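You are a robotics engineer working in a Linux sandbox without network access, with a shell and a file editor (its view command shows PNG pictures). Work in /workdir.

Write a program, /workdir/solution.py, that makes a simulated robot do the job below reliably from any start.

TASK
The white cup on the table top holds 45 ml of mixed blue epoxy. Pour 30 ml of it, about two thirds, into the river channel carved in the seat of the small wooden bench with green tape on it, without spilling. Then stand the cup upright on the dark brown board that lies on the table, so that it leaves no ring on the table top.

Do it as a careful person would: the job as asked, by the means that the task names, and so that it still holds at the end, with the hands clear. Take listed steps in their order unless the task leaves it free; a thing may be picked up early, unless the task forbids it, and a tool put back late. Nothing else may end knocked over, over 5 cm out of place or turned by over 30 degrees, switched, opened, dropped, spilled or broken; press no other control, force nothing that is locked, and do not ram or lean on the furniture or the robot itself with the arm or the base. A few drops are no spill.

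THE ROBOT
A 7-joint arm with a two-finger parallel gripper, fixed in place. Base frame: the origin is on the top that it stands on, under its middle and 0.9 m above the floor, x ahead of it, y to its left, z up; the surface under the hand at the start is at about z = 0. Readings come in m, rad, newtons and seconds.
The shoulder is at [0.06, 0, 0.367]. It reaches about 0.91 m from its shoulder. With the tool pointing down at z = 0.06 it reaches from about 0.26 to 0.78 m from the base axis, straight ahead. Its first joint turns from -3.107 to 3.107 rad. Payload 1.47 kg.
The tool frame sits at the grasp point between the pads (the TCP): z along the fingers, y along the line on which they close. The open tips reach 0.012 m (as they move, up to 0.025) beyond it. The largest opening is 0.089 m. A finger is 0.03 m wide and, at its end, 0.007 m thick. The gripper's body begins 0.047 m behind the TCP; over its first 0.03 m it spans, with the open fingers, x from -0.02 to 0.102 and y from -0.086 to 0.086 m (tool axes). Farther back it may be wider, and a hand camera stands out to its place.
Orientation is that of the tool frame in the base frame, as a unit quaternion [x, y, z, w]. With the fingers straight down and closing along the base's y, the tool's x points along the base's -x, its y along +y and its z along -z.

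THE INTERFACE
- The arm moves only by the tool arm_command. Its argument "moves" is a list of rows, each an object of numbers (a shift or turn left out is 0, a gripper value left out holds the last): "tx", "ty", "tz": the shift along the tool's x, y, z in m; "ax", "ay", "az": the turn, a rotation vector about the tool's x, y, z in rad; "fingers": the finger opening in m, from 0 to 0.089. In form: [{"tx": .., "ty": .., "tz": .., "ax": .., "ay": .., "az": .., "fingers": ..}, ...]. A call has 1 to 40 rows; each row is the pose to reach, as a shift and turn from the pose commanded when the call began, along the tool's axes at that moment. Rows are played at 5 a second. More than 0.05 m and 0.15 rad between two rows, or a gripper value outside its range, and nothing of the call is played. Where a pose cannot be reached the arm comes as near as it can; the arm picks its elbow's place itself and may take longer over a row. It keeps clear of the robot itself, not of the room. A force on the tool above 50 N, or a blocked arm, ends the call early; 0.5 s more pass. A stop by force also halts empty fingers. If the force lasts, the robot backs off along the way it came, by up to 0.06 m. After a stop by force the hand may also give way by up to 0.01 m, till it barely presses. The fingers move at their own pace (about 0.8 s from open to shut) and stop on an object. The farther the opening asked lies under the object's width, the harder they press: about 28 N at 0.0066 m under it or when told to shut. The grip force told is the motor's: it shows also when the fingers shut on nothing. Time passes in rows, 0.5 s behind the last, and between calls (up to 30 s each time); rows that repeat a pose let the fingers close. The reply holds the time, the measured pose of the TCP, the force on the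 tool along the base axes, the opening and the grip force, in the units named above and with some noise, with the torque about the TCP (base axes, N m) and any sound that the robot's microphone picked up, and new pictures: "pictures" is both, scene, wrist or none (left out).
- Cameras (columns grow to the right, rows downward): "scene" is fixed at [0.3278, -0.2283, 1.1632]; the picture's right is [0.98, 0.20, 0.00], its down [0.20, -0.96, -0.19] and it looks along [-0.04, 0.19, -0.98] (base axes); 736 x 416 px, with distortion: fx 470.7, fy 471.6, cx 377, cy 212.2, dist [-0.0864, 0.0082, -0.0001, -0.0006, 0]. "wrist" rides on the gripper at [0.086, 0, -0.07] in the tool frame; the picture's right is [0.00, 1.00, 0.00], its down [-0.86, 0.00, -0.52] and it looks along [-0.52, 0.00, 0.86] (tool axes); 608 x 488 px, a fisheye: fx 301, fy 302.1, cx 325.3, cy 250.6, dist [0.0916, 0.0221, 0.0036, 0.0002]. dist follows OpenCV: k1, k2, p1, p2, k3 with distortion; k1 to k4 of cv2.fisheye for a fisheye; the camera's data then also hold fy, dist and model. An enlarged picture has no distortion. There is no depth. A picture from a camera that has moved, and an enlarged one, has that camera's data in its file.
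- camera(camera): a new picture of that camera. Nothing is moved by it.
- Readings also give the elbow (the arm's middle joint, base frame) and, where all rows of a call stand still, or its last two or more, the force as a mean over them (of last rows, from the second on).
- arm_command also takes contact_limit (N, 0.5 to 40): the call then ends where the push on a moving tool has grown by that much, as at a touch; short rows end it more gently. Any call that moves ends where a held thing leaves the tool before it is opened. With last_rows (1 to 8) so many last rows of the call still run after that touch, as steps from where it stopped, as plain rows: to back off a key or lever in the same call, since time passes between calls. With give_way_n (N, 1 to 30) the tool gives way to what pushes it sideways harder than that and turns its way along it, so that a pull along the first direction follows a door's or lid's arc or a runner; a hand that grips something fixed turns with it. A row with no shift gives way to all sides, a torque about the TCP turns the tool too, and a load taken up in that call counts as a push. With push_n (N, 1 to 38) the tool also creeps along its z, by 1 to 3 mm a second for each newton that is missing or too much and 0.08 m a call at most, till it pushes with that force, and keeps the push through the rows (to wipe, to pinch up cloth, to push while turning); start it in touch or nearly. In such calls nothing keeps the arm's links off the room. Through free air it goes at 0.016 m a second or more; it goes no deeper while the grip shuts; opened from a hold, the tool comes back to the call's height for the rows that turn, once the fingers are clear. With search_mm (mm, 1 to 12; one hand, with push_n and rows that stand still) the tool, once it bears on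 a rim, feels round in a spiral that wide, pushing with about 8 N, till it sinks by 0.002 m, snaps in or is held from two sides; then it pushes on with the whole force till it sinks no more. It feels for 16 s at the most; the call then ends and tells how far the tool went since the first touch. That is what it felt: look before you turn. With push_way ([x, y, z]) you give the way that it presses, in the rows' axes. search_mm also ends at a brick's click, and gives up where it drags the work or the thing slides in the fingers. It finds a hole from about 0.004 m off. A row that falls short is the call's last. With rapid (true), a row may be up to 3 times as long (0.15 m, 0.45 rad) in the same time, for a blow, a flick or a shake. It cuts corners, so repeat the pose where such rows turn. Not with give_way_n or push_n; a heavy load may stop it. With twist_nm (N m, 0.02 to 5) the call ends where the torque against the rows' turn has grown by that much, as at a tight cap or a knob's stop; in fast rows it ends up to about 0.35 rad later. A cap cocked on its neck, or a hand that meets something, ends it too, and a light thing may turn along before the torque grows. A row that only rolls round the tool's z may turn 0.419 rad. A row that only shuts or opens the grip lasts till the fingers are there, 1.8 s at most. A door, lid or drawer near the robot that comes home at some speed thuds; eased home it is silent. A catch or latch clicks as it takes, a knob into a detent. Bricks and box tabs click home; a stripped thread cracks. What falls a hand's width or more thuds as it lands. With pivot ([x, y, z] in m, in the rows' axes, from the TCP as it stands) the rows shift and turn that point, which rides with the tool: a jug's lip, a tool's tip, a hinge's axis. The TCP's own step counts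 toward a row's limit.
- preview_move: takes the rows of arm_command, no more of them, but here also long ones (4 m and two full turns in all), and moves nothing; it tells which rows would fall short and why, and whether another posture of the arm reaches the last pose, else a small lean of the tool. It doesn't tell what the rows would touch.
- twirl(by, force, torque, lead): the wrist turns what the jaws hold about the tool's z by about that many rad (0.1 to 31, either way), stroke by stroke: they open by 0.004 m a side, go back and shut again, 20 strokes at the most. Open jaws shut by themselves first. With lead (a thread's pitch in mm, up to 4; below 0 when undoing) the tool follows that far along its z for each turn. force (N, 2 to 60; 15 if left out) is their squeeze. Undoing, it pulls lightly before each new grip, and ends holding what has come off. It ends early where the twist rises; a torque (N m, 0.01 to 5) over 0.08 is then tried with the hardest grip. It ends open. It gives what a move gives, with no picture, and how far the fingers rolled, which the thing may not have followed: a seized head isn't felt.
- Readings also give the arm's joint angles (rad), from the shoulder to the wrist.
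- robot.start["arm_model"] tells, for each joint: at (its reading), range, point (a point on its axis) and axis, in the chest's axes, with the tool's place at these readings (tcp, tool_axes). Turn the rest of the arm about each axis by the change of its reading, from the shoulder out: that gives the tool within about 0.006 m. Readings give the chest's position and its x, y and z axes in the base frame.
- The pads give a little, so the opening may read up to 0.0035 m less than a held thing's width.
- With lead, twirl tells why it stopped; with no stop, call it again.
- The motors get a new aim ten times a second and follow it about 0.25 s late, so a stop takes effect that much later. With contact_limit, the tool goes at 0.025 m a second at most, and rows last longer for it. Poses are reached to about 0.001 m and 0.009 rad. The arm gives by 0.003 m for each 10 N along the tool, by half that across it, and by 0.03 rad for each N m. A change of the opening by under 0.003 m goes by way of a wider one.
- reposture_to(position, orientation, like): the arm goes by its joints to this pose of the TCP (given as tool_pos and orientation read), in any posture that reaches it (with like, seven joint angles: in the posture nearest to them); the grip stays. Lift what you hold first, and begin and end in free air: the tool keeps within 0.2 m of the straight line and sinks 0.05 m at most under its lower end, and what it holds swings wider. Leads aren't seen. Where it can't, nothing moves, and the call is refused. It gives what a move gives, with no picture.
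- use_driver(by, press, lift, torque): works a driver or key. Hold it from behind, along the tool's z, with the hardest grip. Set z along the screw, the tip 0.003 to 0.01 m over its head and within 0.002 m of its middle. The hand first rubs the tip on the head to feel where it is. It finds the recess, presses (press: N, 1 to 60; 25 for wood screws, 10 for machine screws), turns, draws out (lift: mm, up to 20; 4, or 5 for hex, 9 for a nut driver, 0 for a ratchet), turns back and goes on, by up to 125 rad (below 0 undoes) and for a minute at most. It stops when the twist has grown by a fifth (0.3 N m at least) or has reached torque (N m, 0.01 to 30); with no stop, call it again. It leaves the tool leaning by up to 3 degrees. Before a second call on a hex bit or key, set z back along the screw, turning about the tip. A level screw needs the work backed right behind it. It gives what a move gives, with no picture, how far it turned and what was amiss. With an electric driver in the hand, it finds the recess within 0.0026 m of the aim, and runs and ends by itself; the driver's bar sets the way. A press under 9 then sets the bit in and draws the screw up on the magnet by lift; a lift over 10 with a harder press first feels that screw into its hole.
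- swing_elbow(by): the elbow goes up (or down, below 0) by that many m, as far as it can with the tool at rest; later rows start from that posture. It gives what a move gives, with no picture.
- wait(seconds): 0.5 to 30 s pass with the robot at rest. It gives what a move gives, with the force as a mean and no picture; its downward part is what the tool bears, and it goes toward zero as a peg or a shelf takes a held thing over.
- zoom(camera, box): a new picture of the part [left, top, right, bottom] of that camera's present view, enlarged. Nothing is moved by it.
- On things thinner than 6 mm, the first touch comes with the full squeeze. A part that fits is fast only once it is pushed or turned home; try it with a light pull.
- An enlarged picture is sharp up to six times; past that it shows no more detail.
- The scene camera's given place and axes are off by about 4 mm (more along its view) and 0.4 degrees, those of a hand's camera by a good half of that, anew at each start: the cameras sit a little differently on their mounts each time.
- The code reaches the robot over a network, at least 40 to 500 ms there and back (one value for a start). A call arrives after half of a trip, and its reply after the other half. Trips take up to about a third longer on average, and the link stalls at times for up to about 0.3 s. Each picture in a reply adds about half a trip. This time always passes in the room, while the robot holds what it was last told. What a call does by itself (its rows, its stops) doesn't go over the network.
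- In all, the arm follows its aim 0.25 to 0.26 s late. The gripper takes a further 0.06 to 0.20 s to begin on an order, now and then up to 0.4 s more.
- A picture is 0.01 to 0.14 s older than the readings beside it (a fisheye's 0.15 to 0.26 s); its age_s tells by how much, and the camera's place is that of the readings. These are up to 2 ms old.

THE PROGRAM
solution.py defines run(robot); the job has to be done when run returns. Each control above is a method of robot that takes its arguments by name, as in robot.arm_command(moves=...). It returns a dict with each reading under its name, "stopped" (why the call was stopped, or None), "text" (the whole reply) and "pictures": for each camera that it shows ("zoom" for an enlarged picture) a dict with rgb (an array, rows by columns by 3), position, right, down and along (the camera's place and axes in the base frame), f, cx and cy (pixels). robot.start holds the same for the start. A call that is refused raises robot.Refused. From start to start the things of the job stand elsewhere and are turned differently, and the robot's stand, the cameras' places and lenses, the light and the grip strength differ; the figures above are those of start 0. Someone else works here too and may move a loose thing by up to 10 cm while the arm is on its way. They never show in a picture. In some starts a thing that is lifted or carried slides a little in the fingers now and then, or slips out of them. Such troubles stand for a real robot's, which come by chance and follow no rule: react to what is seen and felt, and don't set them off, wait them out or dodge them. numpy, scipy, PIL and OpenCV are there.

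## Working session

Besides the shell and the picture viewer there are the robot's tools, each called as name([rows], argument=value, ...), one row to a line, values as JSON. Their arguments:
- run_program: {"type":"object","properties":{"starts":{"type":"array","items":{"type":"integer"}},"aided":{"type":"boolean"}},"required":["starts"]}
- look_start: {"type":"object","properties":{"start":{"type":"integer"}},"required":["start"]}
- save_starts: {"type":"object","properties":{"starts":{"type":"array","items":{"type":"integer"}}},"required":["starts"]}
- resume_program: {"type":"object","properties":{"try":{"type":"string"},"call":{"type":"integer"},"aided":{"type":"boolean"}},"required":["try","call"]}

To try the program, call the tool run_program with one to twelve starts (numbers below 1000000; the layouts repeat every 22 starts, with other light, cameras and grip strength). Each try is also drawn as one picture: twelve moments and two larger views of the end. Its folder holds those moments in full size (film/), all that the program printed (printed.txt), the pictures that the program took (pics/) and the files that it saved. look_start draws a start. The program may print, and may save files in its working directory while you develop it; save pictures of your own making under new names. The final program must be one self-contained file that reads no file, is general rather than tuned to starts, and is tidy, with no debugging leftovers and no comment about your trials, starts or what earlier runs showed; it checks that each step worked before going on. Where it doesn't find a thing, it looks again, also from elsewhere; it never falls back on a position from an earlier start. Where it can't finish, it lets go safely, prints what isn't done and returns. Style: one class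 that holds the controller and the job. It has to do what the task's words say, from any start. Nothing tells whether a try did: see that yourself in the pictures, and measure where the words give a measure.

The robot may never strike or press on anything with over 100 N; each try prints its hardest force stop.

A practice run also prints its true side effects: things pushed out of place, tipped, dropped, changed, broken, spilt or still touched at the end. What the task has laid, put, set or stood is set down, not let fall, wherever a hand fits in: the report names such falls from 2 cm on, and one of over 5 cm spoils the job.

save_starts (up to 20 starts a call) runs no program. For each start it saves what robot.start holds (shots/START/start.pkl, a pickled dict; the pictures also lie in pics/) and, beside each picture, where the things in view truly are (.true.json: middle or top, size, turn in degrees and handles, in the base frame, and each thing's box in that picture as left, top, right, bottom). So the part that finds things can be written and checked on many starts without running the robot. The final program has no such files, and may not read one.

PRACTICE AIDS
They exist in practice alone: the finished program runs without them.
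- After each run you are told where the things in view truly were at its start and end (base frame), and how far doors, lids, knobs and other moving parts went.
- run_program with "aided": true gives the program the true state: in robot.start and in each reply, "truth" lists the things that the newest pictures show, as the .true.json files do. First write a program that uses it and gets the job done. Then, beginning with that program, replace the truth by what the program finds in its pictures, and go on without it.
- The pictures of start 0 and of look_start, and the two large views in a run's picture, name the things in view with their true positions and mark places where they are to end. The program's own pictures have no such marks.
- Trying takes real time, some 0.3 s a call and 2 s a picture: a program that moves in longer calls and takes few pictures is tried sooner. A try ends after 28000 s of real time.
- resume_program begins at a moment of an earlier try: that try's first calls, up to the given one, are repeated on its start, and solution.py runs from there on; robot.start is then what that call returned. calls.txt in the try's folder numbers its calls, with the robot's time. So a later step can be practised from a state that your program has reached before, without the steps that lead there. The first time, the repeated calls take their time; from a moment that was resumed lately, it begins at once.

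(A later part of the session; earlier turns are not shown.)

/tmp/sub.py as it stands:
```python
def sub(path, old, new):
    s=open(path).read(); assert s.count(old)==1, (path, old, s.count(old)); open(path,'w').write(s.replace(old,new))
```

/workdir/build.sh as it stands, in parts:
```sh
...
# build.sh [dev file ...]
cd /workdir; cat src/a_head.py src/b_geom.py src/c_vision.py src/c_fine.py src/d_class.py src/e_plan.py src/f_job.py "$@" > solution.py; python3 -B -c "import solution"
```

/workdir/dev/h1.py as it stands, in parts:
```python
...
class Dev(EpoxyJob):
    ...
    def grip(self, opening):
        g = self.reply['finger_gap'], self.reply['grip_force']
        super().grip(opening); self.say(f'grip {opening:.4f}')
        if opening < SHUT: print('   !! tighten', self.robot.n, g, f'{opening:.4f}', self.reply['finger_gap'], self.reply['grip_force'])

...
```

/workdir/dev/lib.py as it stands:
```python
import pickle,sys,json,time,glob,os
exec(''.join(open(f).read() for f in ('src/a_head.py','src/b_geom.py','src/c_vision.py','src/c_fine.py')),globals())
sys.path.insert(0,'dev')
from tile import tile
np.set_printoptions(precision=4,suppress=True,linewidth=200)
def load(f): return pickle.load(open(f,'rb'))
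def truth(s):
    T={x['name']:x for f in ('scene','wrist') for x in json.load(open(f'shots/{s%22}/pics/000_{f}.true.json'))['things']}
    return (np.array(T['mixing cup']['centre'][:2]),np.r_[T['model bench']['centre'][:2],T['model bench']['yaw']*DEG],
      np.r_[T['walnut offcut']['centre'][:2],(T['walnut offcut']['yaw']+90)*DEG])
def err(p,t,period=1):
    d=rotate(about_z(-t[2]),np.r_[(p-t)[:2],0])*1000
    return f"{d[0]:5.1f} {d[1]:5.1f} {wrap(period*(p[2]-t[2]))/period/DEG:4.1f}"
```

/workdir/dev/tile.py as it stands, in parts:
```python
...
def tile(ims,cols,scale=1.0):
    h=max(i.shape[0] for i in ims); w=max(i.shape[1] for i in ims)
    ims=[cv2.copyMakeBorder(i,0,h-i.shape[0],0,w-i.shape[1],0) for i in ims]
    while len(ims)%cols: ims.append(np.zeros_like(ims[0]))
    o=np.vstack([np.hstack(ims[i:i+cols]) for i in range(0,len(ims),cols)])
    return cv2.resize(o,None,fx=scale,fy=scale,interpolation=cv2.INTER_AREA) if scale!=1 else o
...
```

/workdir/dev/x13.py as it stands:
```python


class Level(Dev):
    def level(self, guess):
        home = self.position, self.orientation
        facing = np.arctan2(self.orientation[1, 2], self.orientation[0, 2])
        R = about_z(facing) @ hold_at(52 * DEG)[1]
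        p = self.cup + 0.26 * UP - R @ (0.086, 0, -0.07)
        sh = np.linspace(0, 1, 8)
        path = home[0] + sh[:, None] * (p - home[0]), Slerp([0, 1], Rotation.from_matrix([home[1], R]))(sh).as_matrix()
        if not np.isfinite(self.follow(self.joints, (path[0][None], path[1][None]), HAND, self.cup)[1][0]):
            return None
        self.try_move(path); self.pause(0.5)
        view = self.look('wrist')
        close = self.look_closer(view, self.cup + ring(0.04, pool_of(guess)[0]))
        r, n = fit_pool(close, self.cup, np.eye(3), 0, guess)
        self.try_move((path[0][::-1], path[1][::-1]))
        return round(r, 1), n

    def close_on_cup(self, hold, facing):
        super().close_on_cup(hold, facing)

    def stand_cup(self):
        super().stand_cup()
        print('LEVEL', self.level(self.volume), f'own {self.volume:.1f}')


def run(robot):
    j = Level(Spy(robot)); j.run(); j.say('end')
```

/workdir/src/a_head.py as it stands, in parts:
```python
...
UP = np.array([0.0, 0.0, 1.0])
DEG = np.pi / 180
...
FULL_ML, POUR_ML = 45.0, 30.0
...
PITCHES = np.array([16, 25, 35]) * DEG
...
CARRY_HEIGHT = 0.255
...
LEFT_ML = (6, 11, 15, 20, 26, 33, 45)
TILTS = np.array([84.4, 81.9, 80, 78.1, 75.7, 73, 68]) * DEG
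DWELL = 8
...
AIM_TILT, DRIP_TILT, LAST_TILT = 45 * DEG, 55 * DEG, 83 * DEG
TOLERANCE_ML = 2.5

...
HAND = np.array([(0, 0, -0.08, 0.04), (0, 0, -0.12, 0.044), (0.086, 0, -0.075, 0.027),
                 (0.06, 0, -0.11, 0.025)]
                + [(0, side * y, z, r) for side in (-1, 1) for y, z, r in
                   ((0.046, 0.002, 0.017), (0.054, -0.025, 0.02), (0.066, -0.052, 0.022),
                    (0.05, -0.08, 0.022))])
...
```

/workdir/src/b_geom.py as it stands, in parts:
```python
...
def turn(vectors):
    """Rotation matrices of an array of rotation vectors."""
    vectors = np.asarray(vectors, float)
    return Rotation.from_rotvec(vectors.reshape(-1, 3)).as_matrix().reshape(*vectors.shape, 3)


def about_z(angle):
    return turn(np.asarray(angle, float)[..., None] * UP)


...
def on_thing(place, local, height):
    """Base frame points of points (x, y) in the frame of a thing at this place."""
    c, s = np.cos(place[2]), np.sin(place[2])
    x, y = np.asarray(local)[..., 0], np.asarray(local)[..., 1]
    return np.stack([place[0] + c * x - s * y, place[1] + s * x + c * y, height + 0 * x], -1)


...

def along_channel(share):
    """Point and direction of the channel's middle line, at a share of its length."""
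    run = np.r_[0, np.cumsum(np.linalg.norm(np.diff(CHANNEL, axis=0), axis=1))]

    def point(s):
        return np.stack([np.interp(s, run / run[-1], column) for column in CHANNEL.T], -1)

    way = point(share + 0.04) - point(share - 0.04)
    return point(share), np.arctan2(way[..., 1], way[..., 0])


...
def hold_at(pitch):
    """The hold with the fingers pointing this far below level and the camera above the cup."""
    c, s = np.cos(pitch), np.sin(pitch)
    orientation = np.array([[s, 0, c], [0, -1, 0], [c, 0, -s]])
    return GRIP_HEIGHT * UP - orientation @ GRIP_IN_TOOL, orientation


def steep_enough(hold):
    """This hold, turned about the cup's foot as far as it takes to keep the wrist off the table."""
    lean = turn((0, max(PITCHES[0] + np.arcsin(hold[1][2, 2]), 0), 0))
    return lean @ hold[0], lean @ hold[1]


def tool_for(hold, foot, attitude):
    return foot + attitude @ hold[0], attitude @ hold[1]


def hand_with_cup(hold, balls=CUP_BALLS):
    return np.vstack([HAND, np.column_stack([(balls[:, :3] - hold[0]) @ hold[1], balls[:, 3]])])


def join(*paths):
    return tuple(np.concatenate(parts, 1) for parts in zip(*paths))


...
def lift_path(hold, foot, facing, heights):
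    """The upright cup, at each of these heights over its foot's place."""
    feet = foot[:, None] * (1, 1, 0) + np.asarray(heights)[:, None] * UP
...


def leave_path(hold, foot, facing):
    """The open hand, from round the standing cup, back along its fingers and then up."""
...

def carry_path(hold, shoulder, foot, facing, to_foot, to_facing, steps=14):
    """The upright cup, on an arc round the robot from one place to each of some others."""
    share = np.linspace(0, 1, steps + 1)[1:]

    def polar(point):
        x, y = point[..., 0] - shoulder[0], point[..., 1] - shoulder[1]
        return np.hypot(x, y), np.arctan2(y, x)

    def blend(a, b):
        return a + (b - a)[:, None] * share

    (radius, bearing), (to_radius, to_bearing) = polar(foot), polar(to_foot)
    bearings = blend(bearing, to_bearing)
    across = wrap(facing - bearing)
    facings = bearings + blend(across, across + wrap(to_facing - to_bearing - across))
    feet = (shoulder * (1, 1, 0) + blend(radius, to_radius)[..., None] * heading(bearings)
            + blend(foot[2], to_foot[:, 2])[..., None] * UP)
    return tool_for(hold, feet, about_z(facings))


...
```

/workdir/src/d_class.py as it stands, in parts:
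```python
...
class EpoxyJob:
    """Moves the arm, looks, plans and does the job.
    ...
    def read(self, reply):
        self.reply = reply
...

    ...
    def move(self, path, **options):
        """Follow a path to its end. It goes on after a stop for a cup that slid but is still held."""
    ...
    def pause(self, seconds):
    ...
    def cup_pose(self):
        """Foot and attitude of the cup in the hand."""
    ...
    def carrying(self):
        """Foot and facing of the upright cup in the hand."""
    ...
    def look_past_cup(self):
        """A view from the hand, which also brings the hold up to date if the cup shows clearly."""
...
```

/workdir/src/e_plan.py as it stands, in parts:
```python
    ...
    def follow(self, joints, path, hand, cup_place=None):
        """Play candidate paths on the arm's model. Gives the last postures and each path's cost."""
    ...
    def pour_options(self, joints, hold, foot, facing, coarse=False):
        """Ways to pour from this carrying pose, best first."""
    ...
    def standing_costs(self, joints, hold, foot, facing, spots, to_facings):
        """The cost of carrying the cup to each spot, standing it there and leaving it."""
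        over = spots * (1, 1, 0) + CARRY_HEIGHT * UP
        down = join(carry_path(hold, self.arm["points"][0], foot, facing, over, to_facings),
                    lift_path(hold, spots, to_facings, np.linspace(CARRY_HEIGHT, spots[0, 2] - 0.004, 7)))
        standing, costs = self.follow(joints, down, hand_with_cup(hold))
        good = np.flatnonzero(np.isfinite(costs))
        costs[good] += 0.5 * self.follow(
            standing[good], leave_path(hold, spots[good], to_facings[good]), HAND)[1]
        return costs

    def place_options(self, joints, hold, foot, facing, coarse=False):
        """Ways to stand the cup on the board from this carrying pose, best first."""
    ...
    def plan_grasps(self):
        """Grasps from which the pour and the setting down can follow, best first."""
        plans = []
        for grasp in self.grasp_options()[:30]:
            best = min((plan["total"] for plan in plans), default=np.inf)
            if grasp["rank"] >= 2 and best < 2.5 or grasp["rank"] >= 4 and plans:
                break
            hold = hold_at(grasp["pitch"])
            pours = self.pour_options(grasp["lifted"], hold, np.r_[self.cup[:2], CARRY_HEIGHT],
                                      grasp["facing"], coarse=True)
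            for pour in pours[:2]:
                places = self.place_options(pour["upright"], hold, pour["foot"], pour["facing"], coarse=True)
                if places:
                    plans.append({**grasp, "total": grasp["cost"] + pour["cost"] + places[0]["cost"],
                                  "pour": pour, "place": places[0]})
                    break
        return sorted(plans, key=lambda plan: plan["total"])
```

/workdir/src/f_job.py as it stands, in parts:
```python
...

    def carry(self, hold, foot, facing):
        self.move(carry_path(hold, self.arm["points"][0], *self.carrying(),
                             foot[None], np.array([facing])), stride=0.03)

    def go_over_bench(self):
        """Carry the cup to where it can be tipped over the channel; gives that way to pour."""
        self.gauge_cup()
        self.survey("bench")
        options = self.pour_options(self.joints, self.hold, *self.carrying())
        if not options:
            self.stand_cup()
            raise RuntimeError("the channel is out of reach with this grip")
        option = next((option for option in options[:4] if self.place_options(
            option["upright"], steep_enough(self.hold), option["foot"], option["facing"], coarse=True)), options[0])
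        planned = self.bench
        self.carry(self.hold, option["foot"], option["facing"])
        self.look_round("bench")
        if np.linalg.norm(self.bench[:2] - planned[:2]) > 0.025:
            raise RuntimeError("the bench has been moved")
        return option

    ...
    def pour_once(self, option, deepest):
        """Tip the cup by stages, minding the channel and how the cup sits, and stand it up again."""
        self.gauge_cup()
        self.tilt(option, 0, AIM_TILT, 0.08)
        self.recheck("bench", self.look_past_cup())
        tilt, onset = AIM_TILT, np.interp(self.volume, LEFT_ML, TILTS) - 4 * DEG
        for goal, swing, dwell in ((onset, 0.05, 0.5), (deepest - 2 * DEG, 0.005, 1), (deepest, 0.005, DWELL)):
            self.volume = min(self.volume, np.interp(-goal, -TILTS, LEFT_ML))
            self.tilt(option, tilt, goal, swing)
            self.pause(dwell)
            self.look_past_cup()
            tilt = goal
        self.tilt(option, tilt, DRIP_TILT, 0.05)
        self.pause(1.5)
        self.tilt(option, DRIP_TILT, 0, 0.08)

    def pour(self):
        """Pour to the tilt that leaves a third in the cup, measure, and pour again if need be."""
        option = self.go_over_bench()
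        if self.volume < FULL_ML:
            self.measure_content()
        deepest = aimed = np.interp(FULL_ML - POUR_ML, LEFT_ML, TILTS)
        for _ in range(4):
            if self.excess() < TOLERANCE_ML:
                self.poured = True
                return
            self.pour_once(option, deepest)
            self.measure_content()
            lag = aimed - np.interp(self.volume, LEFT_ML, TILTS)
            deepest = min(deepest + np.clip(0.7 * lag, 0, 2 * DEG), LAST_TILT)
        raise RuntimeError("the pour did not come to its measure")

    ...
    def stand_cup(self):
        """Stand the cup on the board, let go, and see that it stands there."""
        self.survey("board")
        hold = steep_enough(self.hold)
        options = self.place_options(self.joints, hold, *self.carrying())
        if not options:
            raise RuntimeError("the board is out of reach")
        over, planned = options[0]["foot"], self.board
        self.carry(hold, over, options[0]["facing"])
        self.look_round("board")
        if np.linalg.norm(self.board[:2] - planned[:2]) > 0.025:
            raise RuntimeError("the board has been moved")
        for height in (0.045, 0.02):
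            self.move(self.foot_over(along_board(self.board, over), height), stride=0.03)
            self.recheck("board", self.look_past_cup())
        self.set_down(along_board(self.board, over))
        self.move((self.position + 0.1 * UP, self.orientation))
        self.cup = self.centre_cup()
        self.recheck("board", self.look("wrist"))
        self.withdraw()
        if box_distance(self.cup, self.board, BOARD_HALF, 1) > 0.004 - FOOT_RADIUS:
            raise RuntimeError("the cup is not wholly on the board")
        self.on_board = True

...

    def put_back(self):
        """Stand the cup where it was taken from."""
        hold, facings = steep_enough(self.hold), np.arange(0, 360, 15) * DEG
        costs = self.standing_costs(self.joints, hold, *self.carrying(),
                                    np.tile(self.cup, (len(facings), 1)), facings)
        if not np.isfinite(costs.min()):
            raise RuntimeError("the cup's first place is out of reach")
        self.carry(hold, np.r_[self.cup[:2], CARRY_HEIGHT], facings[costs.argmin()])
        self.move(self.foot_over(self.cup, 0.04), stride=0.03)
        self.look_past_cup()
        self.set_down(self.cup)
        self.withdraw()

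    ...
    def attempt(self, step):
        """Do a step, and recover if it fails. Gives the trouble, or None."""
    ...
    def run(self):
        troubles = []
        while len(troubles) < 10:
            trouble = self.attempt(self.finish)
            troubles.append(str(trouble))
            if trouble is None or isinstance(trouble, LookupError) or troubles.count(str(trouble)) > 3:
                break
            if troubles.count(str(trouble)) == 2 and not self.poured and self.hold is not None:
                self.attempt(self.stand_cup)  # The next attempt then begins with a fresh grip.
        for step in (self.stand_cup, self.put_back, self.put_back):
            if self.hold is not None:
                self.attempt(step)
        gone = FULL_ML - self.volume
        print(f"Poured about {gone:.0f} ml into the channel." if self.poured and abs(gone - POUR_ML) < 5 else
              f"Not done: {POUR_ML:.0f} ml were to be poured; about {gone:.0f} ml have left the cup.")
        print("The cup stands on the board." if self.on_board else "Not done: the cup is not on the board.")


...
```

View /workdir/runs/033_start37/film.png

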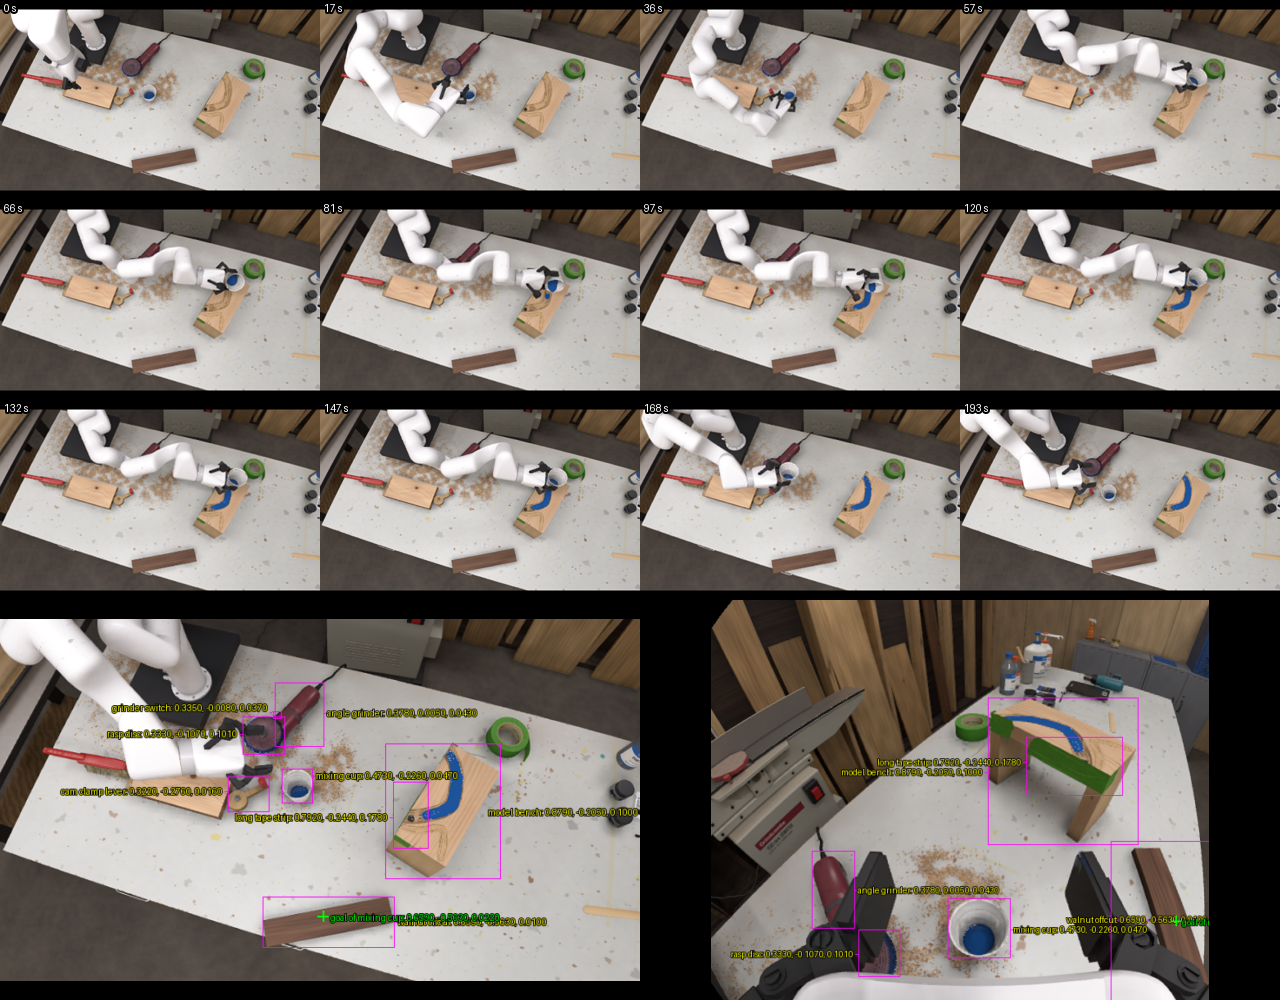

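```bash
cd /workdir && cat > dev/t46.py <<'EOF'
import sys
exec(open('dev/lib.py').read()); exec(''.join(open(f'src/{f}.py').read() for f in ('a_head','b_geom','c_vision','c_fine','d_class','e_plan','f_job')))
class R: pass
r=R(); r.start=load('shots/37/start.pkl'); j=EpoxyJob(r)
d=load('runs/033_start37/v042.pkl'); j.cup,j.bench,j.board,j.hold,j.joints,j.position,j.orientation=(d[k] for k in ('cup','bench','board','hold','q','pos','R'))
print(j.joints)
for name,hold in (('as is',j.hold),('steep',steep_enough(j.hold))):
    f,a=j.carrying()
    to=on_thing(j.board,(0,0),CARRY_HEIGHT)
    p=carry_path(hold,j.arm['points'][0],f,a,to[None],np.array([-0.7])); q=j.joints
    for k in range(4):
        q,c=j.follow(q,(p[0][:,k:k+1],p[1][:,k:k+1]),hand_with_cup(hold)); q=q[0]; print(name,k,p[0][0,k],q,c)
EOF
python3 dev/t46.py
```

```text
[-0.848  1.737  1.854  1.311  0.597 -0.414 -2.428]
as is 0 [ 0.8697 -0.1697  0.3131] [-0.878   1.748   1.8749  1.3083  0.5803 -0.4429 -2.425 ] [0.0583]
as is 1 [ 0.8614 -0.2036  0.3132] [-0.9084  1.7719  1.9058  1.3149  0.5422 -0.4743 -2.424 ] [0.0873]
as is 2 [ 0.8517 -0.237   0.3132] [-0.9382  1.7939  1.9341  1.321   0.5042 -0.5039 -2.421 ] [0.1251]
as is 3 [ 0.8406 -0.27    0.3132] [-0.9676  1.8141  1.9601  1.3264  0.4669 -0.5319 -2.4165] [0.1695]
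steep 0 [ 0.8807 -0.1689  0.3136] [-0.742   1.3052  1.3367  1.046   1.2396 -0.2816 -2.4274] [inf]
steep 1 [ 0.8724 -0.2034  0.3137] [-0.7889  1.3747  1.4661  1.0336  1.1686 -0.3611 -2.4835] [0.026]
steep 2 [ 0.8627 -0.2374  0.3137] [-0.8318  1.4255  1.5561  1.0411  1.076  -0.4223 -2.4809] [0.0234]
steep 3 [ 0.8515 -0.2711  0.3137] [-0.872   1.46    1.6131  1.0539  0.9949 -0.468  -2.4574] [0.0216]
```

```bash
cd /workdir && python3 - <<'EOF'
import sys; sys.path.insert(0,'/tmp')
from sub import sub
sub('src/b_geom.py','''def steep_enough(hold):
    """This hold, turned about the cup's foot as far as it takes to keep the wrist off the table."""
    lean = turn((0, max(PITCHES[0] + np.arcsin(hold[1][2, 2]), 0), 0))
    return lean @ hold[0], lean @ hold[1]
''','''def lean_for(hold):
    """The turn about the cup's foot, as a vector, that keeps the wrist off the table."""
    return np.array([0, max(PITCHES[0] + np.arcsin(hold[1][2, 2]), 0), 0])
''')
sub('src/b_geom.py','''def carry_path(hold, shoulder, foot, facing, to_foot, to_facing, steps=14):
    """The upright cup, on an arc round the robot from one place to each of some others."""
    share = np.linspace(0, 1, steps + 1)[1:]
''','''def carry_path(hold, shoulder, foot, facing, to_foot, to_facing, lean=(0, 0, 0)):
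    """The cup on an arc round the robot to each of some places, from upright to this lean."""
    share = np.linspace(0, 1, 15)[1:]
''')
sub('src/b_geom.py',"    return tool_for(hold, feet, about_z(facings))","    return tool_for(hold, feet, about_z(facings) @ turn(share[:, None] * lean))")
sub('src/e_plan.py','''        over = spots * (1, 1, 0) + CARRY_HEIGHT * UP
        down = join(carry_path(hold, self.arm["points"][0], foot, facing, over, to_facings),
                    lift_path(hold, spots, to_facings, np.linspace(CARRY_HEIGHT, spots[0, 2] - 0.004, 7)))
        standing, costs = self.follow(joints, down, hand_with_cup(hold))
        good = np.flatnonzero(np.isfinite(costs))
        costs[good] += 0.5 * self.follow(
            standing[good], leave_path(hold, spots[good], to_facings[good]), HAND)[1]
''','''        over, lean = spots * (1, 1, 0) + CARRY_HEIGHT * UP, lean_for(hold)
        steep = tool_for(hold, 0, turn(lean))
        down = join(carry_path(hold, self.arm["points"][0], foot, facing, over, to_facings, lean),
                    lift_path(steep, spots, to_facings, np.linspace(CARRY_HEIGHT, spots[0, 2] - 0.004, 7)))
        standing, costs = self.follow(joints, down, hand_with_cup(hold))
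        good = np.flatnonzero(np.isfinite(costs))
        costs[good] += 0.5 * self.follow(
            standing[good], leave_path(steep, spots[good], to_facings[good]), HAND)[1]
''')
sub('src/e_plan.py','''            hold = hold_at(grasp["pitch"])
            pours = self.pour_options(grasp["lifted"], hold, np.r_[self.cup[:2], CARRY_HEIGHT],
                                      grasp["facing"], coarse=True)
            for pour in pours[:2]:
''','''            hold, lifted = hold_at(grasp["pitch"]), np.r_[self.cup[:2], CARRY_HEIGHT]
            if self.poured:
                pours = [{"cost": 0, "upright": grasp["lifted"], "foot": lifted, "facing": grasp["facing"]}]
            else:
                pours = self.pour_options(grasp["lifted"], hold, lifted, grasp["facing"], coarse=True)
            for pour in pours[:2]:
''')
sub('src/f_job.py','''    def carry(self, hold, foot, facing):
        self.move(carry_path(hold, self.arm["points"][0], *self.carrying(),
                             foot[None], np.array([facing])), stride=0.03)
''','''    def carry(self, foot, facing, lean=(0, 0, 0)):
        self.move(carry_path(self.hold, self.arm["points"][0], *self.carrying(),
                             foot[None], np.array([facing]), lean), stride=0.03)
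''')
sub('src/f_job.py','option["upright"], steep_enough(self.hold), option["foot"]','option["upright"], self.hold, option["foot"]')
sub('src/f_job.py','self.carry(self.hold, option["foot"], option["facing"])','self.carry(option["foot"], option["facing"])')
sub('src/f_job.py','''        hold = steep_enough(self.hold)
        options = self.place_options(self.joints, hold, *self.carrying())
        if not options:
            raise RuntimeError("the board is out of reach")
        over, planned = options[0]["foot"], self.board
        self.carry(hold, over, options[0]["facing"])
''','''        options = self.place_options(self.joints, self.hold, *self.carrying())
        if not options:
            self.carry_back()
            raise RuntimeError("found no way to the board")
        over, planned = options[0]["foot"], self.board
        self.carry(over, options[0]["facing"], lean_for(self.hold))
''')
sub('src/f_job.py','''    def put_back(self):
        """Stand the cup where it was taken from."""
        hold, facings = steep_enough(self.hold), np.arange(0, 360, 15) * DEG
        costs = self.standing_costs(self.joints, hold, *self.carrying(),
                                    np.tile(self.cup, (len(facings), 1)), facings)
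        if not np.isfinite(costs.min()):
            raise RuntimeError("the cup's first place is out of reach")
        self.carry(hold, np.r_[self.cup[:2], CARRY_HEIGHT], facings[costs.argmin()])
''','''    def carry_back(self):
        """Carry the cup to above the place where it was taken from."""
        facings = np.arange(0, 360, 15) * DEG
        costs = self.standing_costs(self.joints, self.hold, *self.carrying(),
                                    np.tile(self.cup, (len(facings), 1)), facings)
        if not np.isfinite(costs.min()):
            raise RuntimeError("found no way back with the cup")
        self.carry(np.r_[self.cup[:2], CARRY_HEIGHT], facings[costs.argmin()], lean_for(self.hold))

    def put_back(self):
        """Stand the cup where it was taken from."""
        self.carry_back()
''')
sub('src/f_job.py','''            if troubles.count(str(trouble)) == 2 and not self.poured and self.hold is not None:
                self.attempt(self.stand_cup)  # The next attempt then begins with a fresh grip.
''','''            if troubles.count(str(trouble)) == 2 + self.poured and self.hold is not None:
                # The next attempt then begins with a fresh grip.
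                self.attempt(self.put_back if self.poured else self.stand_cup)
''')
sub('src/f_job.py','''        tilt, onset = AIM_TILT, np.interp(self.volume, LEFT_ML, TILTS) - 4 * DEG
        for goal, swing, dwell in ((onset, 0.05, 0.5), (deepest - 2 * DEG, 0.005, 1), (deepest, 0.005, DWELL)):
            self.volume = min(self.volume, np.interp(-goal, -TILTS, LEFT_ML))
            self.tilt(option, tilt, goal, swing)
            self.pause(dwell)
            self.look_past_cup()
            tilt = goal
''','''        tilt, onset = AIM_TILT, tilt_for(self.volume) - 4 * DEG
        for goal, swing, dwell in ((onset, 0.05, 0.5), (deepest - 2 * DEG, 0.005, 1), (deepest, 0.005, DWELL)):
            before, self.volume = self.volume, min(self.volume, left_at(goal))
            self.tilt(option, tilt, goal, swing)
            self.pause(dwell)
            self.look_past_cup()
            tilt, self.volume = goal, min(before, left_at(np.arccos(self.cup_pose()[1][2, 2])))
''')
sub('src/f_job.py','''        deepest = aimed = np.interp(FULL_ML - POUR_ML, LEFT_ML, TILTS)
''','''        deepest = tilt_for(FULL_ML - POUR_ML + SHORT_ML)
''')
sub('src/f_job.py','''            lag = aimed - np.interp(self.volume, LEFT_ML, TILTS)
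''','''            lag = tilt_for(FULL_ML - POUR_ML) - tilt_for(self.volume)
''')
sub('src/b_geom.py','''def along_channel(share):''','''def tilt_for(volume):
    """The tilt that leaves this much in the cup."""
    return np.interp(volume, LEFT_ML, TILTS)


def left_at(tilt):
    """How much stays in the cup at this tilt."""
    return np.interp(-tilt, -TILTS, LEFT_ML)


def along_channel(share):''')
sub('src/a_head.py',"TILTS = np.array([84.4, 81.9, 80, 78.1, 75.7, 73, 68]) * DEG","TILTS = np.array([83.6, 81.4, 79.9, 78.2, 75.9, 73.1, 68]) * DEG")
sub('src/a_head.py',"TOLERANCE_ML = 2.5","# The first pour aims a little short, as more can be added but none taken back.\nSHORT_ML, TOLERANCE_ML = 0.8, 2.5")
EOF
grep -n "steep_enough" src/*; ./build.sh dev/h1.py dev/x13.py
```

```text
(no output)
```

run_program(starts=[37,11,13,18,19,21,36,38,39,28,30,32], aided=true)

```text
start 37: the program ran to its end; ended at 170 s after 70 calls; force stops 0; side effects: none; picture: runs/034_start37/film.png
truly, at the start (base frame, m): mixing cup middle [0.473, -0.227, 0.047], turned 47.0 degrees; model bench middle [0.879, -0.205, 0.1], turned -108.0 degrees; walnut offcut middle [0.659, -0.563, 0.01], turned 116.0 degrees
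truly, at the end (base frame, m): mixing cup middle [0.652, -0.577, 0.066], turned -41.0 degrees; model bench middle [0.879, -0.205, 0.1], turned -108.0 degrees; walnut offcut middle [0.659, -0.563, 0.01], turned 116.0 degrees; long tape strip middle [0.792, -0.244, 0.178], turned -108.0 degrees
truly, parts that move: rasp disc turns from 0 (shut) to 360 (open) degrees: 0 at the start, 0 to 0 on the way, 0 at the end; cam clamp lever turns from 0 (shut) to 90 (open) degrees: 0 at the start, 0 to 0 on the way, 0 at the end; grinder switch slides from 0 (shut) to 12 (open) mm: 0 at the start, 0 to 0 on the way, 0 at the end; clamp drawer slides from 0 (shut) to 380 (open) mm: 0 at the start, 0 to 0 on the way, 0 at the end; tape tail turns from -8 (shut) to 120 (open) degrees: 0 at the start, 0 to 0 on the way, 0 at the end
   volume law 16.2 -> 17.1 reading [(17.9, 79)]
LEVEL (np.float64(17.9), np.int64(120)) own 17.1
Poured about 28 ml into the channel.
The cup stands on the board.

start 11: the program ran to its end; ended at 138 s after 65 calls; force stops 0; side effects: none; picture: runs/034_start11/film.png
truly, at the start (base frame, m): mixing cup middle [0.735, -0.355, 0.047], turned -3.0 degrees; model bench middle [0.567, -0.076, 0.1], turned -153.0 degrees; walnut offcut middle [0.543, -0.502, 0.01], turned 98.0 degrees; long tape strip middle [0.481, -0.055, 0.178], turned -153.0 degrees
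truly, at the end (base frame, m): mixing cup middle [0.543, -0.505, 0.066], turned -5.0 degrees; model bench middle [0.567, -0.076, 0.1], turned -153.0 degrees; walnut offcut middle [0.543, -0.502, 0.01], turned 97.0 degrees
truly, parts that move: rasp disc turns from 0 (shut) to 360 (open) degrees: 0 at the start, 0 to 0 on the way, 0 at the end; grinder switch slides from 0 (shut) to 12 (open) mm: 0 at the start, 0 to 0 on the way, 0 at the end; cam clamp lever turns from 0 (shut) to 90 (open) degrees: 0 at the start, 0 to 0 on the way, 0 at the end
   volume law 14.4 -> 15.1 reading [(15.8, 82)]
LEVEL (np.float64(15.8), np.int64(120)) own 15.1
Poured about 30 ml into the channel.
The cup stands on the board.

start 13: the program ran to its end; ended at 140 s after 65 calls; force stops 0; side effects: none; picture: runs/034_start13/film.png
truly, at the start (base frame, m): mixing cup middle [0.272, 0.127, 0.047], turned 22.0 degrees; model bench middle [0.275, -0.257, 0.1], turned -175.0 degrees; walnut offcut middle [0.568, 0.153, 0.01], turned -71.0 degrees; short tape strip middle [0.382, -0.179, 0.183], turned -175.0 degrees; long tape strip middle [0.21, -0.208, 0.178], turned -175.0 degrees
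truly, at the end (base frame, m): mixing cup middle [0.564, 0.153, 0.066], turned 125.0 degrees; model bench middle [0.275, -0.257, 0.1], turned -175.0 degrees; walnut offcut middle [0.568, 0.153, 0.01], turned -71.0 degrees; cam clamp lever middle [0.778, 0.026, 0.016], turned to 0.0 degrees (shut 0.0, open 90.0); short tape strip middle [0.382, -0.179, 0.183], turned -175.0 degrees
truly, parts that move: tape tail turns from -8 (shut) to 120 (open) degrees: 0 at the start, 0 to 0 on the way, 0 at the end; cam clamp lever turns from 0 (shut) to 90 (open) degrees: 0 at the start, 0 to 0 on the way, 0 at the end; rasp disc turns from 0 (shut) to 360 (open) degrees: 0 at the start, 0 to 0 on the way, 0 at the end
   volume law 14.6 -> 14.8 reading [(15.1, 70)]
LEVEL (np.float64(15.6), np.int64(114)) own 14.8
Poured about 30 ml into the channel.
The cup stands on the board.

start 18: the program ran to its end; ended at 143 s after 65 calls; force stops 0; side effects: none; picture: runs/034_start18/film.png
truly, at the start (base frame, m): mixing cup middle [0.65, -0.354, 0.047], turned -4.0 degrees; model bench middle [0.803, -0.082, 0.1], turned 6.0 degrees; walnut offcut middle [0.922, -0.441, 0.01], turned 85.0 degrees
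truly, at the end (base frame, m): mixing cup middle [0.785, -0.427, 0.066], turned -47.0 degrees; model bench middle [0.803, -0.082, 0.1], turned 6.0 degrees; walnut offcut middle [0.922, -0.441, 0.01], turned 85.0 degrees; short tape strip middle [0.697, -0.161, 0.183], turned 6.0 degrees; long tape strip middle [0.869, -0.13, 0.178], turned 6.0 degrees
truly, parts that move: cam clamp lever turns from 0 (shut) to 90 (open) degrees: 0 at the start, 0 to 0 on the way, 0 at the end; rasp disc turns from 0 (shut) to 360 (open) degrees: 0 at the start, 0 to 0 on the way, 0 at the end
   volume law 12.4 -> 13.5 reading [(14.6, 80)]
   !! slide 52 124.5 0.0774 0.0766 2.6
LEVEL (np.float64(16.1), np.int64(119)) own 13.5
Poured about 31 ml into the channel.
The cup stands on the board.

start 19: the program ran to its end; ended at 161 s after 65 calls; force stops 0; side effects: none; picture: runs/034_start19/film.png
truly, at the start (base frame, m): mixing cup middle [0.493, 0.012, 0.047], turned 49.0 degrees; model bench middle [0.225, -0.301, 0.1], turned 150.0 degrees; walnut offcut middle [0.346, 0.069, 0.01], turned -168.0 degrees
truly, at the end (base frame, m): mixing cup middle [0.346, 0.068, 0.066], turned -13.0 degrees; model bench middle [0.225, -0.301, 0.1], turned 150.0 degrees; walnut offcut middle [0.346, 0.069, 0.01], turned -168.0 degrees; long tape strip middle [0.202, -0.209, 0.178], turned 150.0 degrees; short tape strip middle [0.359, -0.303, 0.183], turned 150.0 degrees
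truly, parts that move: rasp disc turns from 0 (shut) to 360 (open) degrees: 0 at the start, 0 to 0 on the way, 0 at the end; cam clamp lever turns from 0 (shut) to 90 (open) degrees: 0 at the start, 0 to 0 on the way, 0 at the end
   volume law 15.9 -> 15.8 reading [(15.6, 77)]
LEVEL (np.float64(16.8), np.int64(109)) own 15.8
Poured about 29 ml into the channel.
The cup stands on the board.

start 21: the program ran to its end; ended at 144 s after 65 calls; force stops 0; side effects: none; picture: runs/034_start21/film.png
truly, at the start (base frame, m): mixing cup middle [0.603, -0.094, 0.047], turned -19.0 degrees; model bench middle [0.805, 0.187, 0.1], turned -155.0 degrees; walnut offcut middle [0.741, -0.44, 0.01], turned 81.0 degrees; rasp disc middle [0.233, -0.057, 0.101], turned to 0.0 degrees (shut 0.0, open 360.0)
truly, at the end (base frame, m): mixing cup middle [0.744, -0.442, 0.066], turned -83.0 degrees; model bench middle [0.805, 0.187, 0.1], turned -155.0 degrees; walnut offcut middle [0.741, -0.44, 0.01], turned 81.0 degrees
truly, parts that move: rasp disc turns from 0 (shut) to 360 (open) degrees: 0 at the start, 0 to 0 on the way, 0 at the end; cam clamp lever turns from 0 (shut) to 90 (open) degrees: 0 at the start, 0 to 0 on the way, 0 at the end
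   volume law 15.8 -> 16.5 reading [(17.2, 87)]
LEVEL (np.float64(17.4), np.int64(120)) own 16.5
Poured about 28 ml into the channel.
The cup stands on the board.

start 36: the program ran to its end; ended at 215 s after 82 calls; force stops 0; side effects: none; picture: runs/034_start36/film.png
truly, at the start (base frame, m): mixing cup middle [0.465, 0.027, 0.047], turned 48.0 degrees; model bench middle [0.336, -0.379, 0.1], turned 72.0 degrees; walnut offcut middle [0.292, 0.319, 0.01], turned 72.0 degrees; long tape strip middle [0.423, -0.339, 0.178], turned 72.0 degrees
truly, at the end (base frame, m): mixing cup middle [0.294, 0.313, 0.066], turned 62.0 degrees; model bench middle [0.336, -0.379, 0.1], turned 72.0 degrees; walnut offcut middle [0.292, 0.319, 0.01], turned 72.0 degrees
truly, parts that move: rasp disc turns from 0 (shut) to 360 (open) degrees: 0 at the start, 0 to 0 on the way, 0 at the end; cam clamp lever turns from 0 (shut) to 90 (open) degrees: 0 at the start, 0 to 0 on the way, 0 at the end; tape tail turns from -8 (shut) to 120 (open) degrees: 0 at the start, 0 to 0 on the way, 0 at the end; clamp drawer slides from 0 (shut) to 380 (open) mm: 0 at the start, 0 to 0 on the way, 0 at the end
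   !! stopped 27 stopped in row 4: the held thing left the tool; the commande
   volume law 21.8 -> 22.3 reading [(22.9, 74)]
   volume law 10.2 -> 10.2 reading [(8.9, 42)]
LEVEL (np.float64(9.6), np.int64(116)) own 10.2
Poured about 35 ml into the channel.
The cup stands on the board.

start 38: the program ran to its end; ended at 160 s after 65 calls; force stops 0; side effects: none; picture: runs/034_start38/film.png
truly, at the start (base frame, m): mixing cup middle [0.239, 0.287, 0.047], turned -141.0 degrees; model bench middle [0.49, 0.183, 0.1], turned 129.0 degrees; walnut offcut middle [0.266, 0.615, 0.01], turned 90.0 degrees; long tape strip middle [0.501, 0.27, 0.178], turned 129.0 degrees; short tape strip middle [0.612, 0.136, 0.183], turned 129.0 degrees
truly, at the end (base frame, m): mixing cup middle [0.241, 0.616, 0.066], turned -81.0 degrees; model bench middle [0.49, 0.183, 0.1], turned 129.0 degrees; walnut offcut middle [0.266, 0.615, 0.01], turned 90.0 degrees
truly, parts that move: clamp drawer slides from 0 (shut) to 380 (open) mm: 0 at the start, 0 to 0 on the way, 0 at the end; cam clamp lever turns from 0 (shut) to 90 (open) degrees: 0 at the start, 0 to 0 on the way, 0 at the end; rasp disc turns from 0 (shut) to 360 (open) degrees: 0 at the start, 0 to 0 on the way, 0 at the end; tape tail turns from -8 (shut) to 120 (open) degrees: 0 at the start, 0 to 0 on the way, 0 at the end
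   volume law 14.9 -> 15.0 reading [(15.1, 88)]
LEVEL (np.float64(15.9), np.int64(120)) own 15.0
Poured about 30 ml into the channel.
The cup stands on the board.

start 39: the program ran to its end; ended at 155 s after 64 calls; force stops 0; side effects: none; picture: runs/034_start39/film.png
truly, at the start (base frame, m): mixing cup middle [0.368, 0.287, 0.047], turned 11.0 degrees; model bench middle [0.507, 0.042, 0.1], turned -42.0 degrees; walnut offcut middle [0.214, 0.409, 0.01], turned 149.0 degrees; short tape strip middle [0.378, 0.068, 0.183], turned -42.0 degrees; long tape strip middle [0.515, -0.039, 0.178], turned -42.0 degrees
truly, at the end (base frame, m): mixing cup middle [0.201, 0.389, 0.066], turned -2.0 degrees; model bench middle [0.507, 0.042, 0.1], turned -42.0 degrees; walnut offcut middle [0.214, 0.409, 0.01], turned 149.0 degrees
truly, parts that move: rasp disc turns from 0 (shut) to 360 (open) degrees: 0 at the start, 0 to 0 on the way, 0 at the end; cam clamp lever turns from 0 (shut) to 90 (open) degrees: 0 at the start, 0 to 0 on the way, 0 at the end; tape tail turns from -8 (shut) to 120 (open) degrees: 0 at the start, 0 to 0 on the way, 0 at the end
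   volume law 16.4 -> 16.5 reading [(16.5, 88)]
LEVEL (np.float64(17.4), np.int64(105)) own 16.5
Poured about 29 ml into the channel.
The cup stands on the board.

start 28: the program ran to its end; ended at 153 s after 67 calls; force stops 0; side effects: none; picture: runs/034_start28/film.png
truly, at the start (base frame, m): mixing cup middle [0.48, 0.026, 0.047], turned -2.0 degrees; model bench middle [0.549, 0.484, 0.1], turned 51.0 degrees; walnut offcut middle [0.853, 0.26, 0.01], turned 121.0 degrees
truly, at the end (base frame, m): mixing cup middle [0.774, 0.213, 0.066], turned -52.0 degrees; model bench middle [0.549, 0.484, 0.1], turned 51.0 degrees; walnut offcut middle [0.853, 0.26, 0.01], turned 120.0 degrees; short tape strip middle [0.531, 0.353, 0.183], turned 51.0 degrees; long tape strip middle [0.63, 0.497, 0.178], turned 51.0 degrees
truly, parts that move: rasp disc turns from 0 (shut) to 360 (open) degrees: 0 at the start, 0 to 0 on the way, 0 at the end; cam clamp lever turns from 0 (shut) to 90 (open) degrees: 0 at the start, 0 to 0 on the way, 0 at the end; grinder switch slides from 0 (shut) to 12 (open) mm: 0 at the start, 0 to 0 on the way, 0 at the end; tape tail turns from -8 (shut) to 120 (open) degrees: 0 at the start, 0 to 0 on the way, 0 at the end
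   !! slide 37 105.0 0.0771 0.0765 2.1
   volume law 16.9 -> 16.7 reading [(16.5, 72)]
LEVEL (np.float64(16.0), np.int64(119)) own 16.7
Poured about 28 ml into the channel.
The cup stands on the board.

start 30: the program ran to its end; ended at 154 s after 66 calls; force stops 0; side effects: none; picture: runs/034_start30/film.png
truly, at the start (base frame, m): mixing cup middle [0.625, -0.221, 0.047], turned -14.0 degrees; model bench middle [0.762, -0.046, 0.1], turned 166.0 degrees; walnut offcut middle [0.639, -0.341, 0.01], turned -93.0 degrees; rasp disc middle [0.283, -0.057, 0.101], turned to 0.0 degrees (shut 0.0, open 360.0)
truly, at the end (base frame, m): mixing cup middle [0.64, -0.339, 0.066], turned -32.0 degrees; model bench middle [0.762, -0.046, 0.1], turned 166.0 degrees; walnut offcut middle [0.639, -0.341, 0.01], turned -93.0 degrees
truly, parts that move: rasp disc turns from 0 (shut) to 360 (open) degrees: 0 at the start, 0 to 0 on the way, 0 at the end; cam clamp lever turns from 0 (shut) to 90 (open) degrees: 0 at the start, 0 to 0 on the way, 0 at the end; tape tail turns from -8 (shut) to 120 (open) degrees: 0 at the start, 0 to 0 on the way, 0 at the end
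   volume law 14.7 -> 14.5 reading [(14.3, 78)]
LEVEL (np.float64(16.0), np.int64(120)) own 14.5
Poured about 31 ml into the channel.
The cup stands on the board.

start 32: the program ran to its end; ended at 146 s after 65 calls; force stops 0; side effects: none; picture: runs/034_start32/film.png
truly, at the start (base frame, m): mixing cup middle [0.586, 0.027, 0.047], turned -91.0 degrees; model bench middle [0.251, -0.23, 0.1], turned 9.0 degrees; walnut offcut middle [0.371, 0.096, 0.01], turned 169.0 degrees; long tape strip middle [0.32, -0.275, 0.178], turned 9.0 degrees
truly, at the end (base frame, m): mixing cup middle [0.367, 0.073, 0.066], turned -170.0 degrees; model bench middle [0.251, -0.23, 0.1], turned 9.0 degrees; walnut offcut middle [0.371, 0.096, 0.01], turned 169.0 degrees; long tape strip middle [0.32, -0.275, 0.178], turned 9.0 degrees
truly, parts that move: rasp disc turns from 0 (shut) to 360 (open) degrees: 0 at the start, 0 to 0 on the way, 0 at the end; cam clamp lever turns from 0 (shut) to 90 (open) degrees: 0 at the start, 0 to 0 on the way, 0 at the end; grinder switch slides from 0 (shut) to 12 (open) mm: 0 at the start, 0 to 0 on the way, 0 at the end; tape tail turns from -8 (shut) to 120 (open) degrees: 0 at the start, 0 to 0 on the way, 0 at the end
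   volume law 15.8 -> 16.1 reading [(16.4, 79)]
LEVEL (np.float64(17.7), np.int64(116)) own 16.1
Poured about 29 ml into the channel.
The cup stands on the board.
```

```bash
cd /workdir; cut -c1-150 runs/034_start36/say.txt | sed -n 10,36p; for r in runs/034_*; do echo "$r $(grep -h LEVEL $r/printed.txt | sed 's/np.float64//;s/np.int64//') $(grep -A3 "tilt 7[78]\.[0-9] |" $r/say.txt | grep -o "tilt [0-9.]*/[0-9]*" | tr '\n' ' ')"; done
```

```text
[ 20   49.3] over cost 1.14 share 0.52 side 90 dq [ 0.01 -0.   -0.    0.01 -0.   -0.    0.01] | gap 0.0771 f 1.9 | held [0.4 1.1 0. ] tilt 0.5/1 bench
[ 21   49.3] gauge hold [-11.8   0.4  58.7] up [ 0.967  0.014 -0.256] | gap 0.0771 f 1.9 | held [ 0.2  0.2 -0.7] tilt 1.5/1 bench 4.1 1.8 0.5 board -4
[ 23   57.0] gauge hold [-11.2   0.4  57.9] up [ 0.968  0.01  -0.252] | gap 0.0771 f 1.7 | held [-0.1  0.4  0.1] tilt 45.3/45 bench 4.1 1.8 0.5 board 
[ 23   57.0] recheck bench wrist | gap 0.0771 f 1.7 | held [-0.1  0.4  0.1] tilt 45.3/45 bench -0.4 1.2 0.1 board -4.0 -0.7 0.2
[ 26   61.7] gauge hold [-10.7  -0.1  57.7] up [ 0.97   0.023 -0.243] | gap 0.0771 f 2.2 | held [ 0.6 -0.6 -0.1] tilt 63.2/64 bench -0.4 1.2 0.1 board
[ 29   79.1] tilt 77.6 | gap 0.0771 f 1.1 | held [-0.3  1.1  1.9] tilt 77.8/75 bench -0.4 1.2 0.1 board -4.0 -0.7 0.2
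[ 31   80.8] gauge hold [-13.2   0.6  56.9] up [ 0.961  0.038 -0.276] | gap 0.0771 f 1.4 | held [-2.2 -1.4  2.8] tilt 77.0/75 bench -0.4 1.2 0.1 board
[ 32   88.3] tilt 79.6 | gap 0.0771 f 1.0 | held [-2.4 -1.3  2.2] tilt 79.6/77 bench -0.4 1.2 0.1 board -4.0 -0.7 0.2
[ 34   97.0] gauge hold [-11.   -1.2  56.2] up [ 0.971  0.074 -0.226] | gap 0.0771 f 1.3 | held [ 0.2 -0.2  0.1] tilt 77.5/77 bench -0.4 1.2 0.1 board
[ 39  112.0] gauge hold [-10.7  -1.3  57.2] up [ 0.971  0.082 -0.223] | gap 0.0771 f 1.7 | held [-0.2  0.1 -1. ] tilt 0.7/1 bench -0.4 1.2 0.1 board -
[ 40  112.0] VOLUME 21.8 -> 22.3 | gap 0.0771 f 1.7 | held [-0.2  0.1 -1. ] tilt 0.7/1 bench -0.4 1.2 0.1 board -4.0 -0.7 0.2
[ 41  112.0] gauge hold [-10.8  -1.3  57.1] up [ 0.971  0.082 -0.223] | gap 0.0771 f 1.7 | held [-0.3  0.1 -1. ] tilt 0.7/1 bench -0.4 1.2 0.1 board -
[ 43  117.5] gauge hold [-10.8  -1.3  56. ] up [ 0.973  0.074 -0.217] | gap 0.0771 f 1.4 | held [0.  0.4 0.1] tilt 45.6/45 bench -0.4 1.2 0.1 board -4
[ 43  117.5] recheck bench wrist | gap 0.0771 f 1.4 | held [0.  0.4 0.1] tilt 45.6/45 bench -0.9 1.7 0.3 board -4.0 -0.7 0.2
[ 46  126.9] gauge hold [-11.   -1.1  56.1] up [ 0.972  0.077 -0.222] | gap 0.0771 f 1.2 | held [0.1 0.  0.9] tilt 73.1/73 bench -0.9 1.7 0.3 board -4
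[ 47  136.3] tilt 79.4 | gap 0.0771 f 1.5 | held [ 0.  -0.8  0.5] tilt 79.2/79 bench -0.9 1.7 0.3 board -4.0 -0.7 0.2
[ 49  138.0] gauge hold [-10.8  -0.9  56.1] up [ 0.972  0.076 -0.223] | gap 0.0771 f 2.3 | held [ 0.  -0.6  0.8] tilt 79.3/79 bench -0.9 1.7 0.3 board
[ 50  146.1] tilt 81.4 | gap 0.0771 f 2.0 | held [ 0.2 -0.4  0.3] tilt 81.7/82 bench -0.9 1.7 0.3 board -4.0 -0.7 0.2
[ 52  154.7] gauge hold [-10.6  -1.2  55.5] up [ 0.972  0.074 -0.221] | gap 0.0771 f 1.4 | held [ 0.6 -0.8  0.1] tilt 81.7/82 bench -0.9 1.7 0.3 board
[ 57  170.8] gauge hold [-11.2  -1.4  57.3] up [ 0.971  0.083 -0.225] | gap 0.0771 f 0.8 | held [ 0.3 -0.6 -0.8] tilt 0.3/0 bench -0.9 1.7 0.3 board -
[ 58  170.8] VOLUME 10.2 -> 10.2 | gap 0.0771 f 0.8 | held [ 0.3 -0.6 -0.8] tilt 0.3/0 bench -0.9 1.7 0.3 board -4.0 -0.7 0.2
[ 60  170.8] look_round ('board',) lost set() cam 0.50 [ 1.  -0.4  0.8] | gap 0.0771 f 0.8 | held [ 0.3 -0.6 -0.8] tilt 0.3/0 bench -0.9 1.7 0.3 board
[ 63  182.9] look_round ('board',) lost set() cam 0.50 [ 1.  -0.4  0.8] | gap 0.0771 f 1.2 | held [ 0.  -1.1 -0.5] tilt 2.8/3 bench -0.9 1.7 0.3 board
[ 65  188.4] gauge hold [-11.4  -0.4  57.5] up [ 0.972  0.076 -0.221] | gap 0.0771 f 1.1 | held [-1.1 -0.4 -0.7] tilt 3.0/3 bench -0.9 1.7 0.3 board -
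[ 65  188.4] recheck board wrist | gap 0.0771 f 1.1 | held [-1.1 -0.4 -0.7] tilt 3.0/3 bench -0.9 1.7 0.3 board 2.8 0.8 0.4
[ 67  191.0] gauge hold [-11.1  -0.5  57.5] up [ 0.972  0.079 -0.22 ] | gap 0.0771 f 1.6 | held [-0.7 -0.3 -0.8] tilt 3.0/3 bench -0.9 1.7 0.3 board 2
[ 67  191.0] recheck board wrist | gap 0.0771 f 1.6 | held [-0.7 -0.3 -0.8] tilt 3.0/3 bench -0.9 1.7 0.3 board 3.3 2.8 1.5
runs/034_start11 LEVEL ((15.8), (120)) own 15.1 tilt 77.8/78 tilt 77.8/78 tilt 79.8/80 tilt 80.1/80 
runs/034_start13 LEVEL ((15.6), (114)) own 14.8 tilt 77.4/78 tilt 77.6/78 tilt 80.0/80 tilt 80.1/80 
runs/034_start18 LEVEL ((16.1), (119)) own 13.5 tilt 77.7/78 tilt 77.0/78 tilt 79.7/80 tilt 80.9/80 
runs/034_start19 LEVEL ((16.8), (109)) own 15.8 tilt 77.7/78 tilt 77.8/78 tilt 79.7/80 tilt 79.6/80 
runs/034_start21 LEVEL ((17.4), (120)) own 16.5 tilt 77.8/78 tilt 78.1/78 tilt 79.5/79 tilt 79.6/79 
runs/034_start28 LEVEL ((16.0), (119)) own 16.7 tilt 77.6/78 tilt 78.0/78 tilt 79.6/79 tilt 79.3/79 
runs/034_start30 LEVEL ((16.0), (120)) own 14.5 tilt 77.7/78 tilt 77.5/78 tilt 79.7/80 tilt 80.0/80 
runs/034_start32 LEVEL ((17.7), (116)) own 16.1 tilt 77.6/78 tilt 77.7/78 tilt 79.6/80 tilt 79.6/80 
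runs/034_start36 LEVEL ((9.6), (116)) own 10.2 tilt 77.8/75 tilt 77.0/75 tilt 79.6/77 tilt 77.5/77 
runs/034_start37 LEVEL ((17.9), (120)) own 17.1 tilt 77.7/78 tilt 77.8/78 tilt 79.4/79 tilt 79.5/79 
runs/034_start38 LEVEL ((15.9), (120)) own 15.0 tilt 77.4/78 tilt 77.8/78 tilt 79.7/80 tilt 79.9/80 
runs/034_start39 LEVEL ((17.4), (105)) own 16.5 tilt 77.4/77 tilt 77.7/77 tilt 79.3/79 tilt 79.4/79 
```

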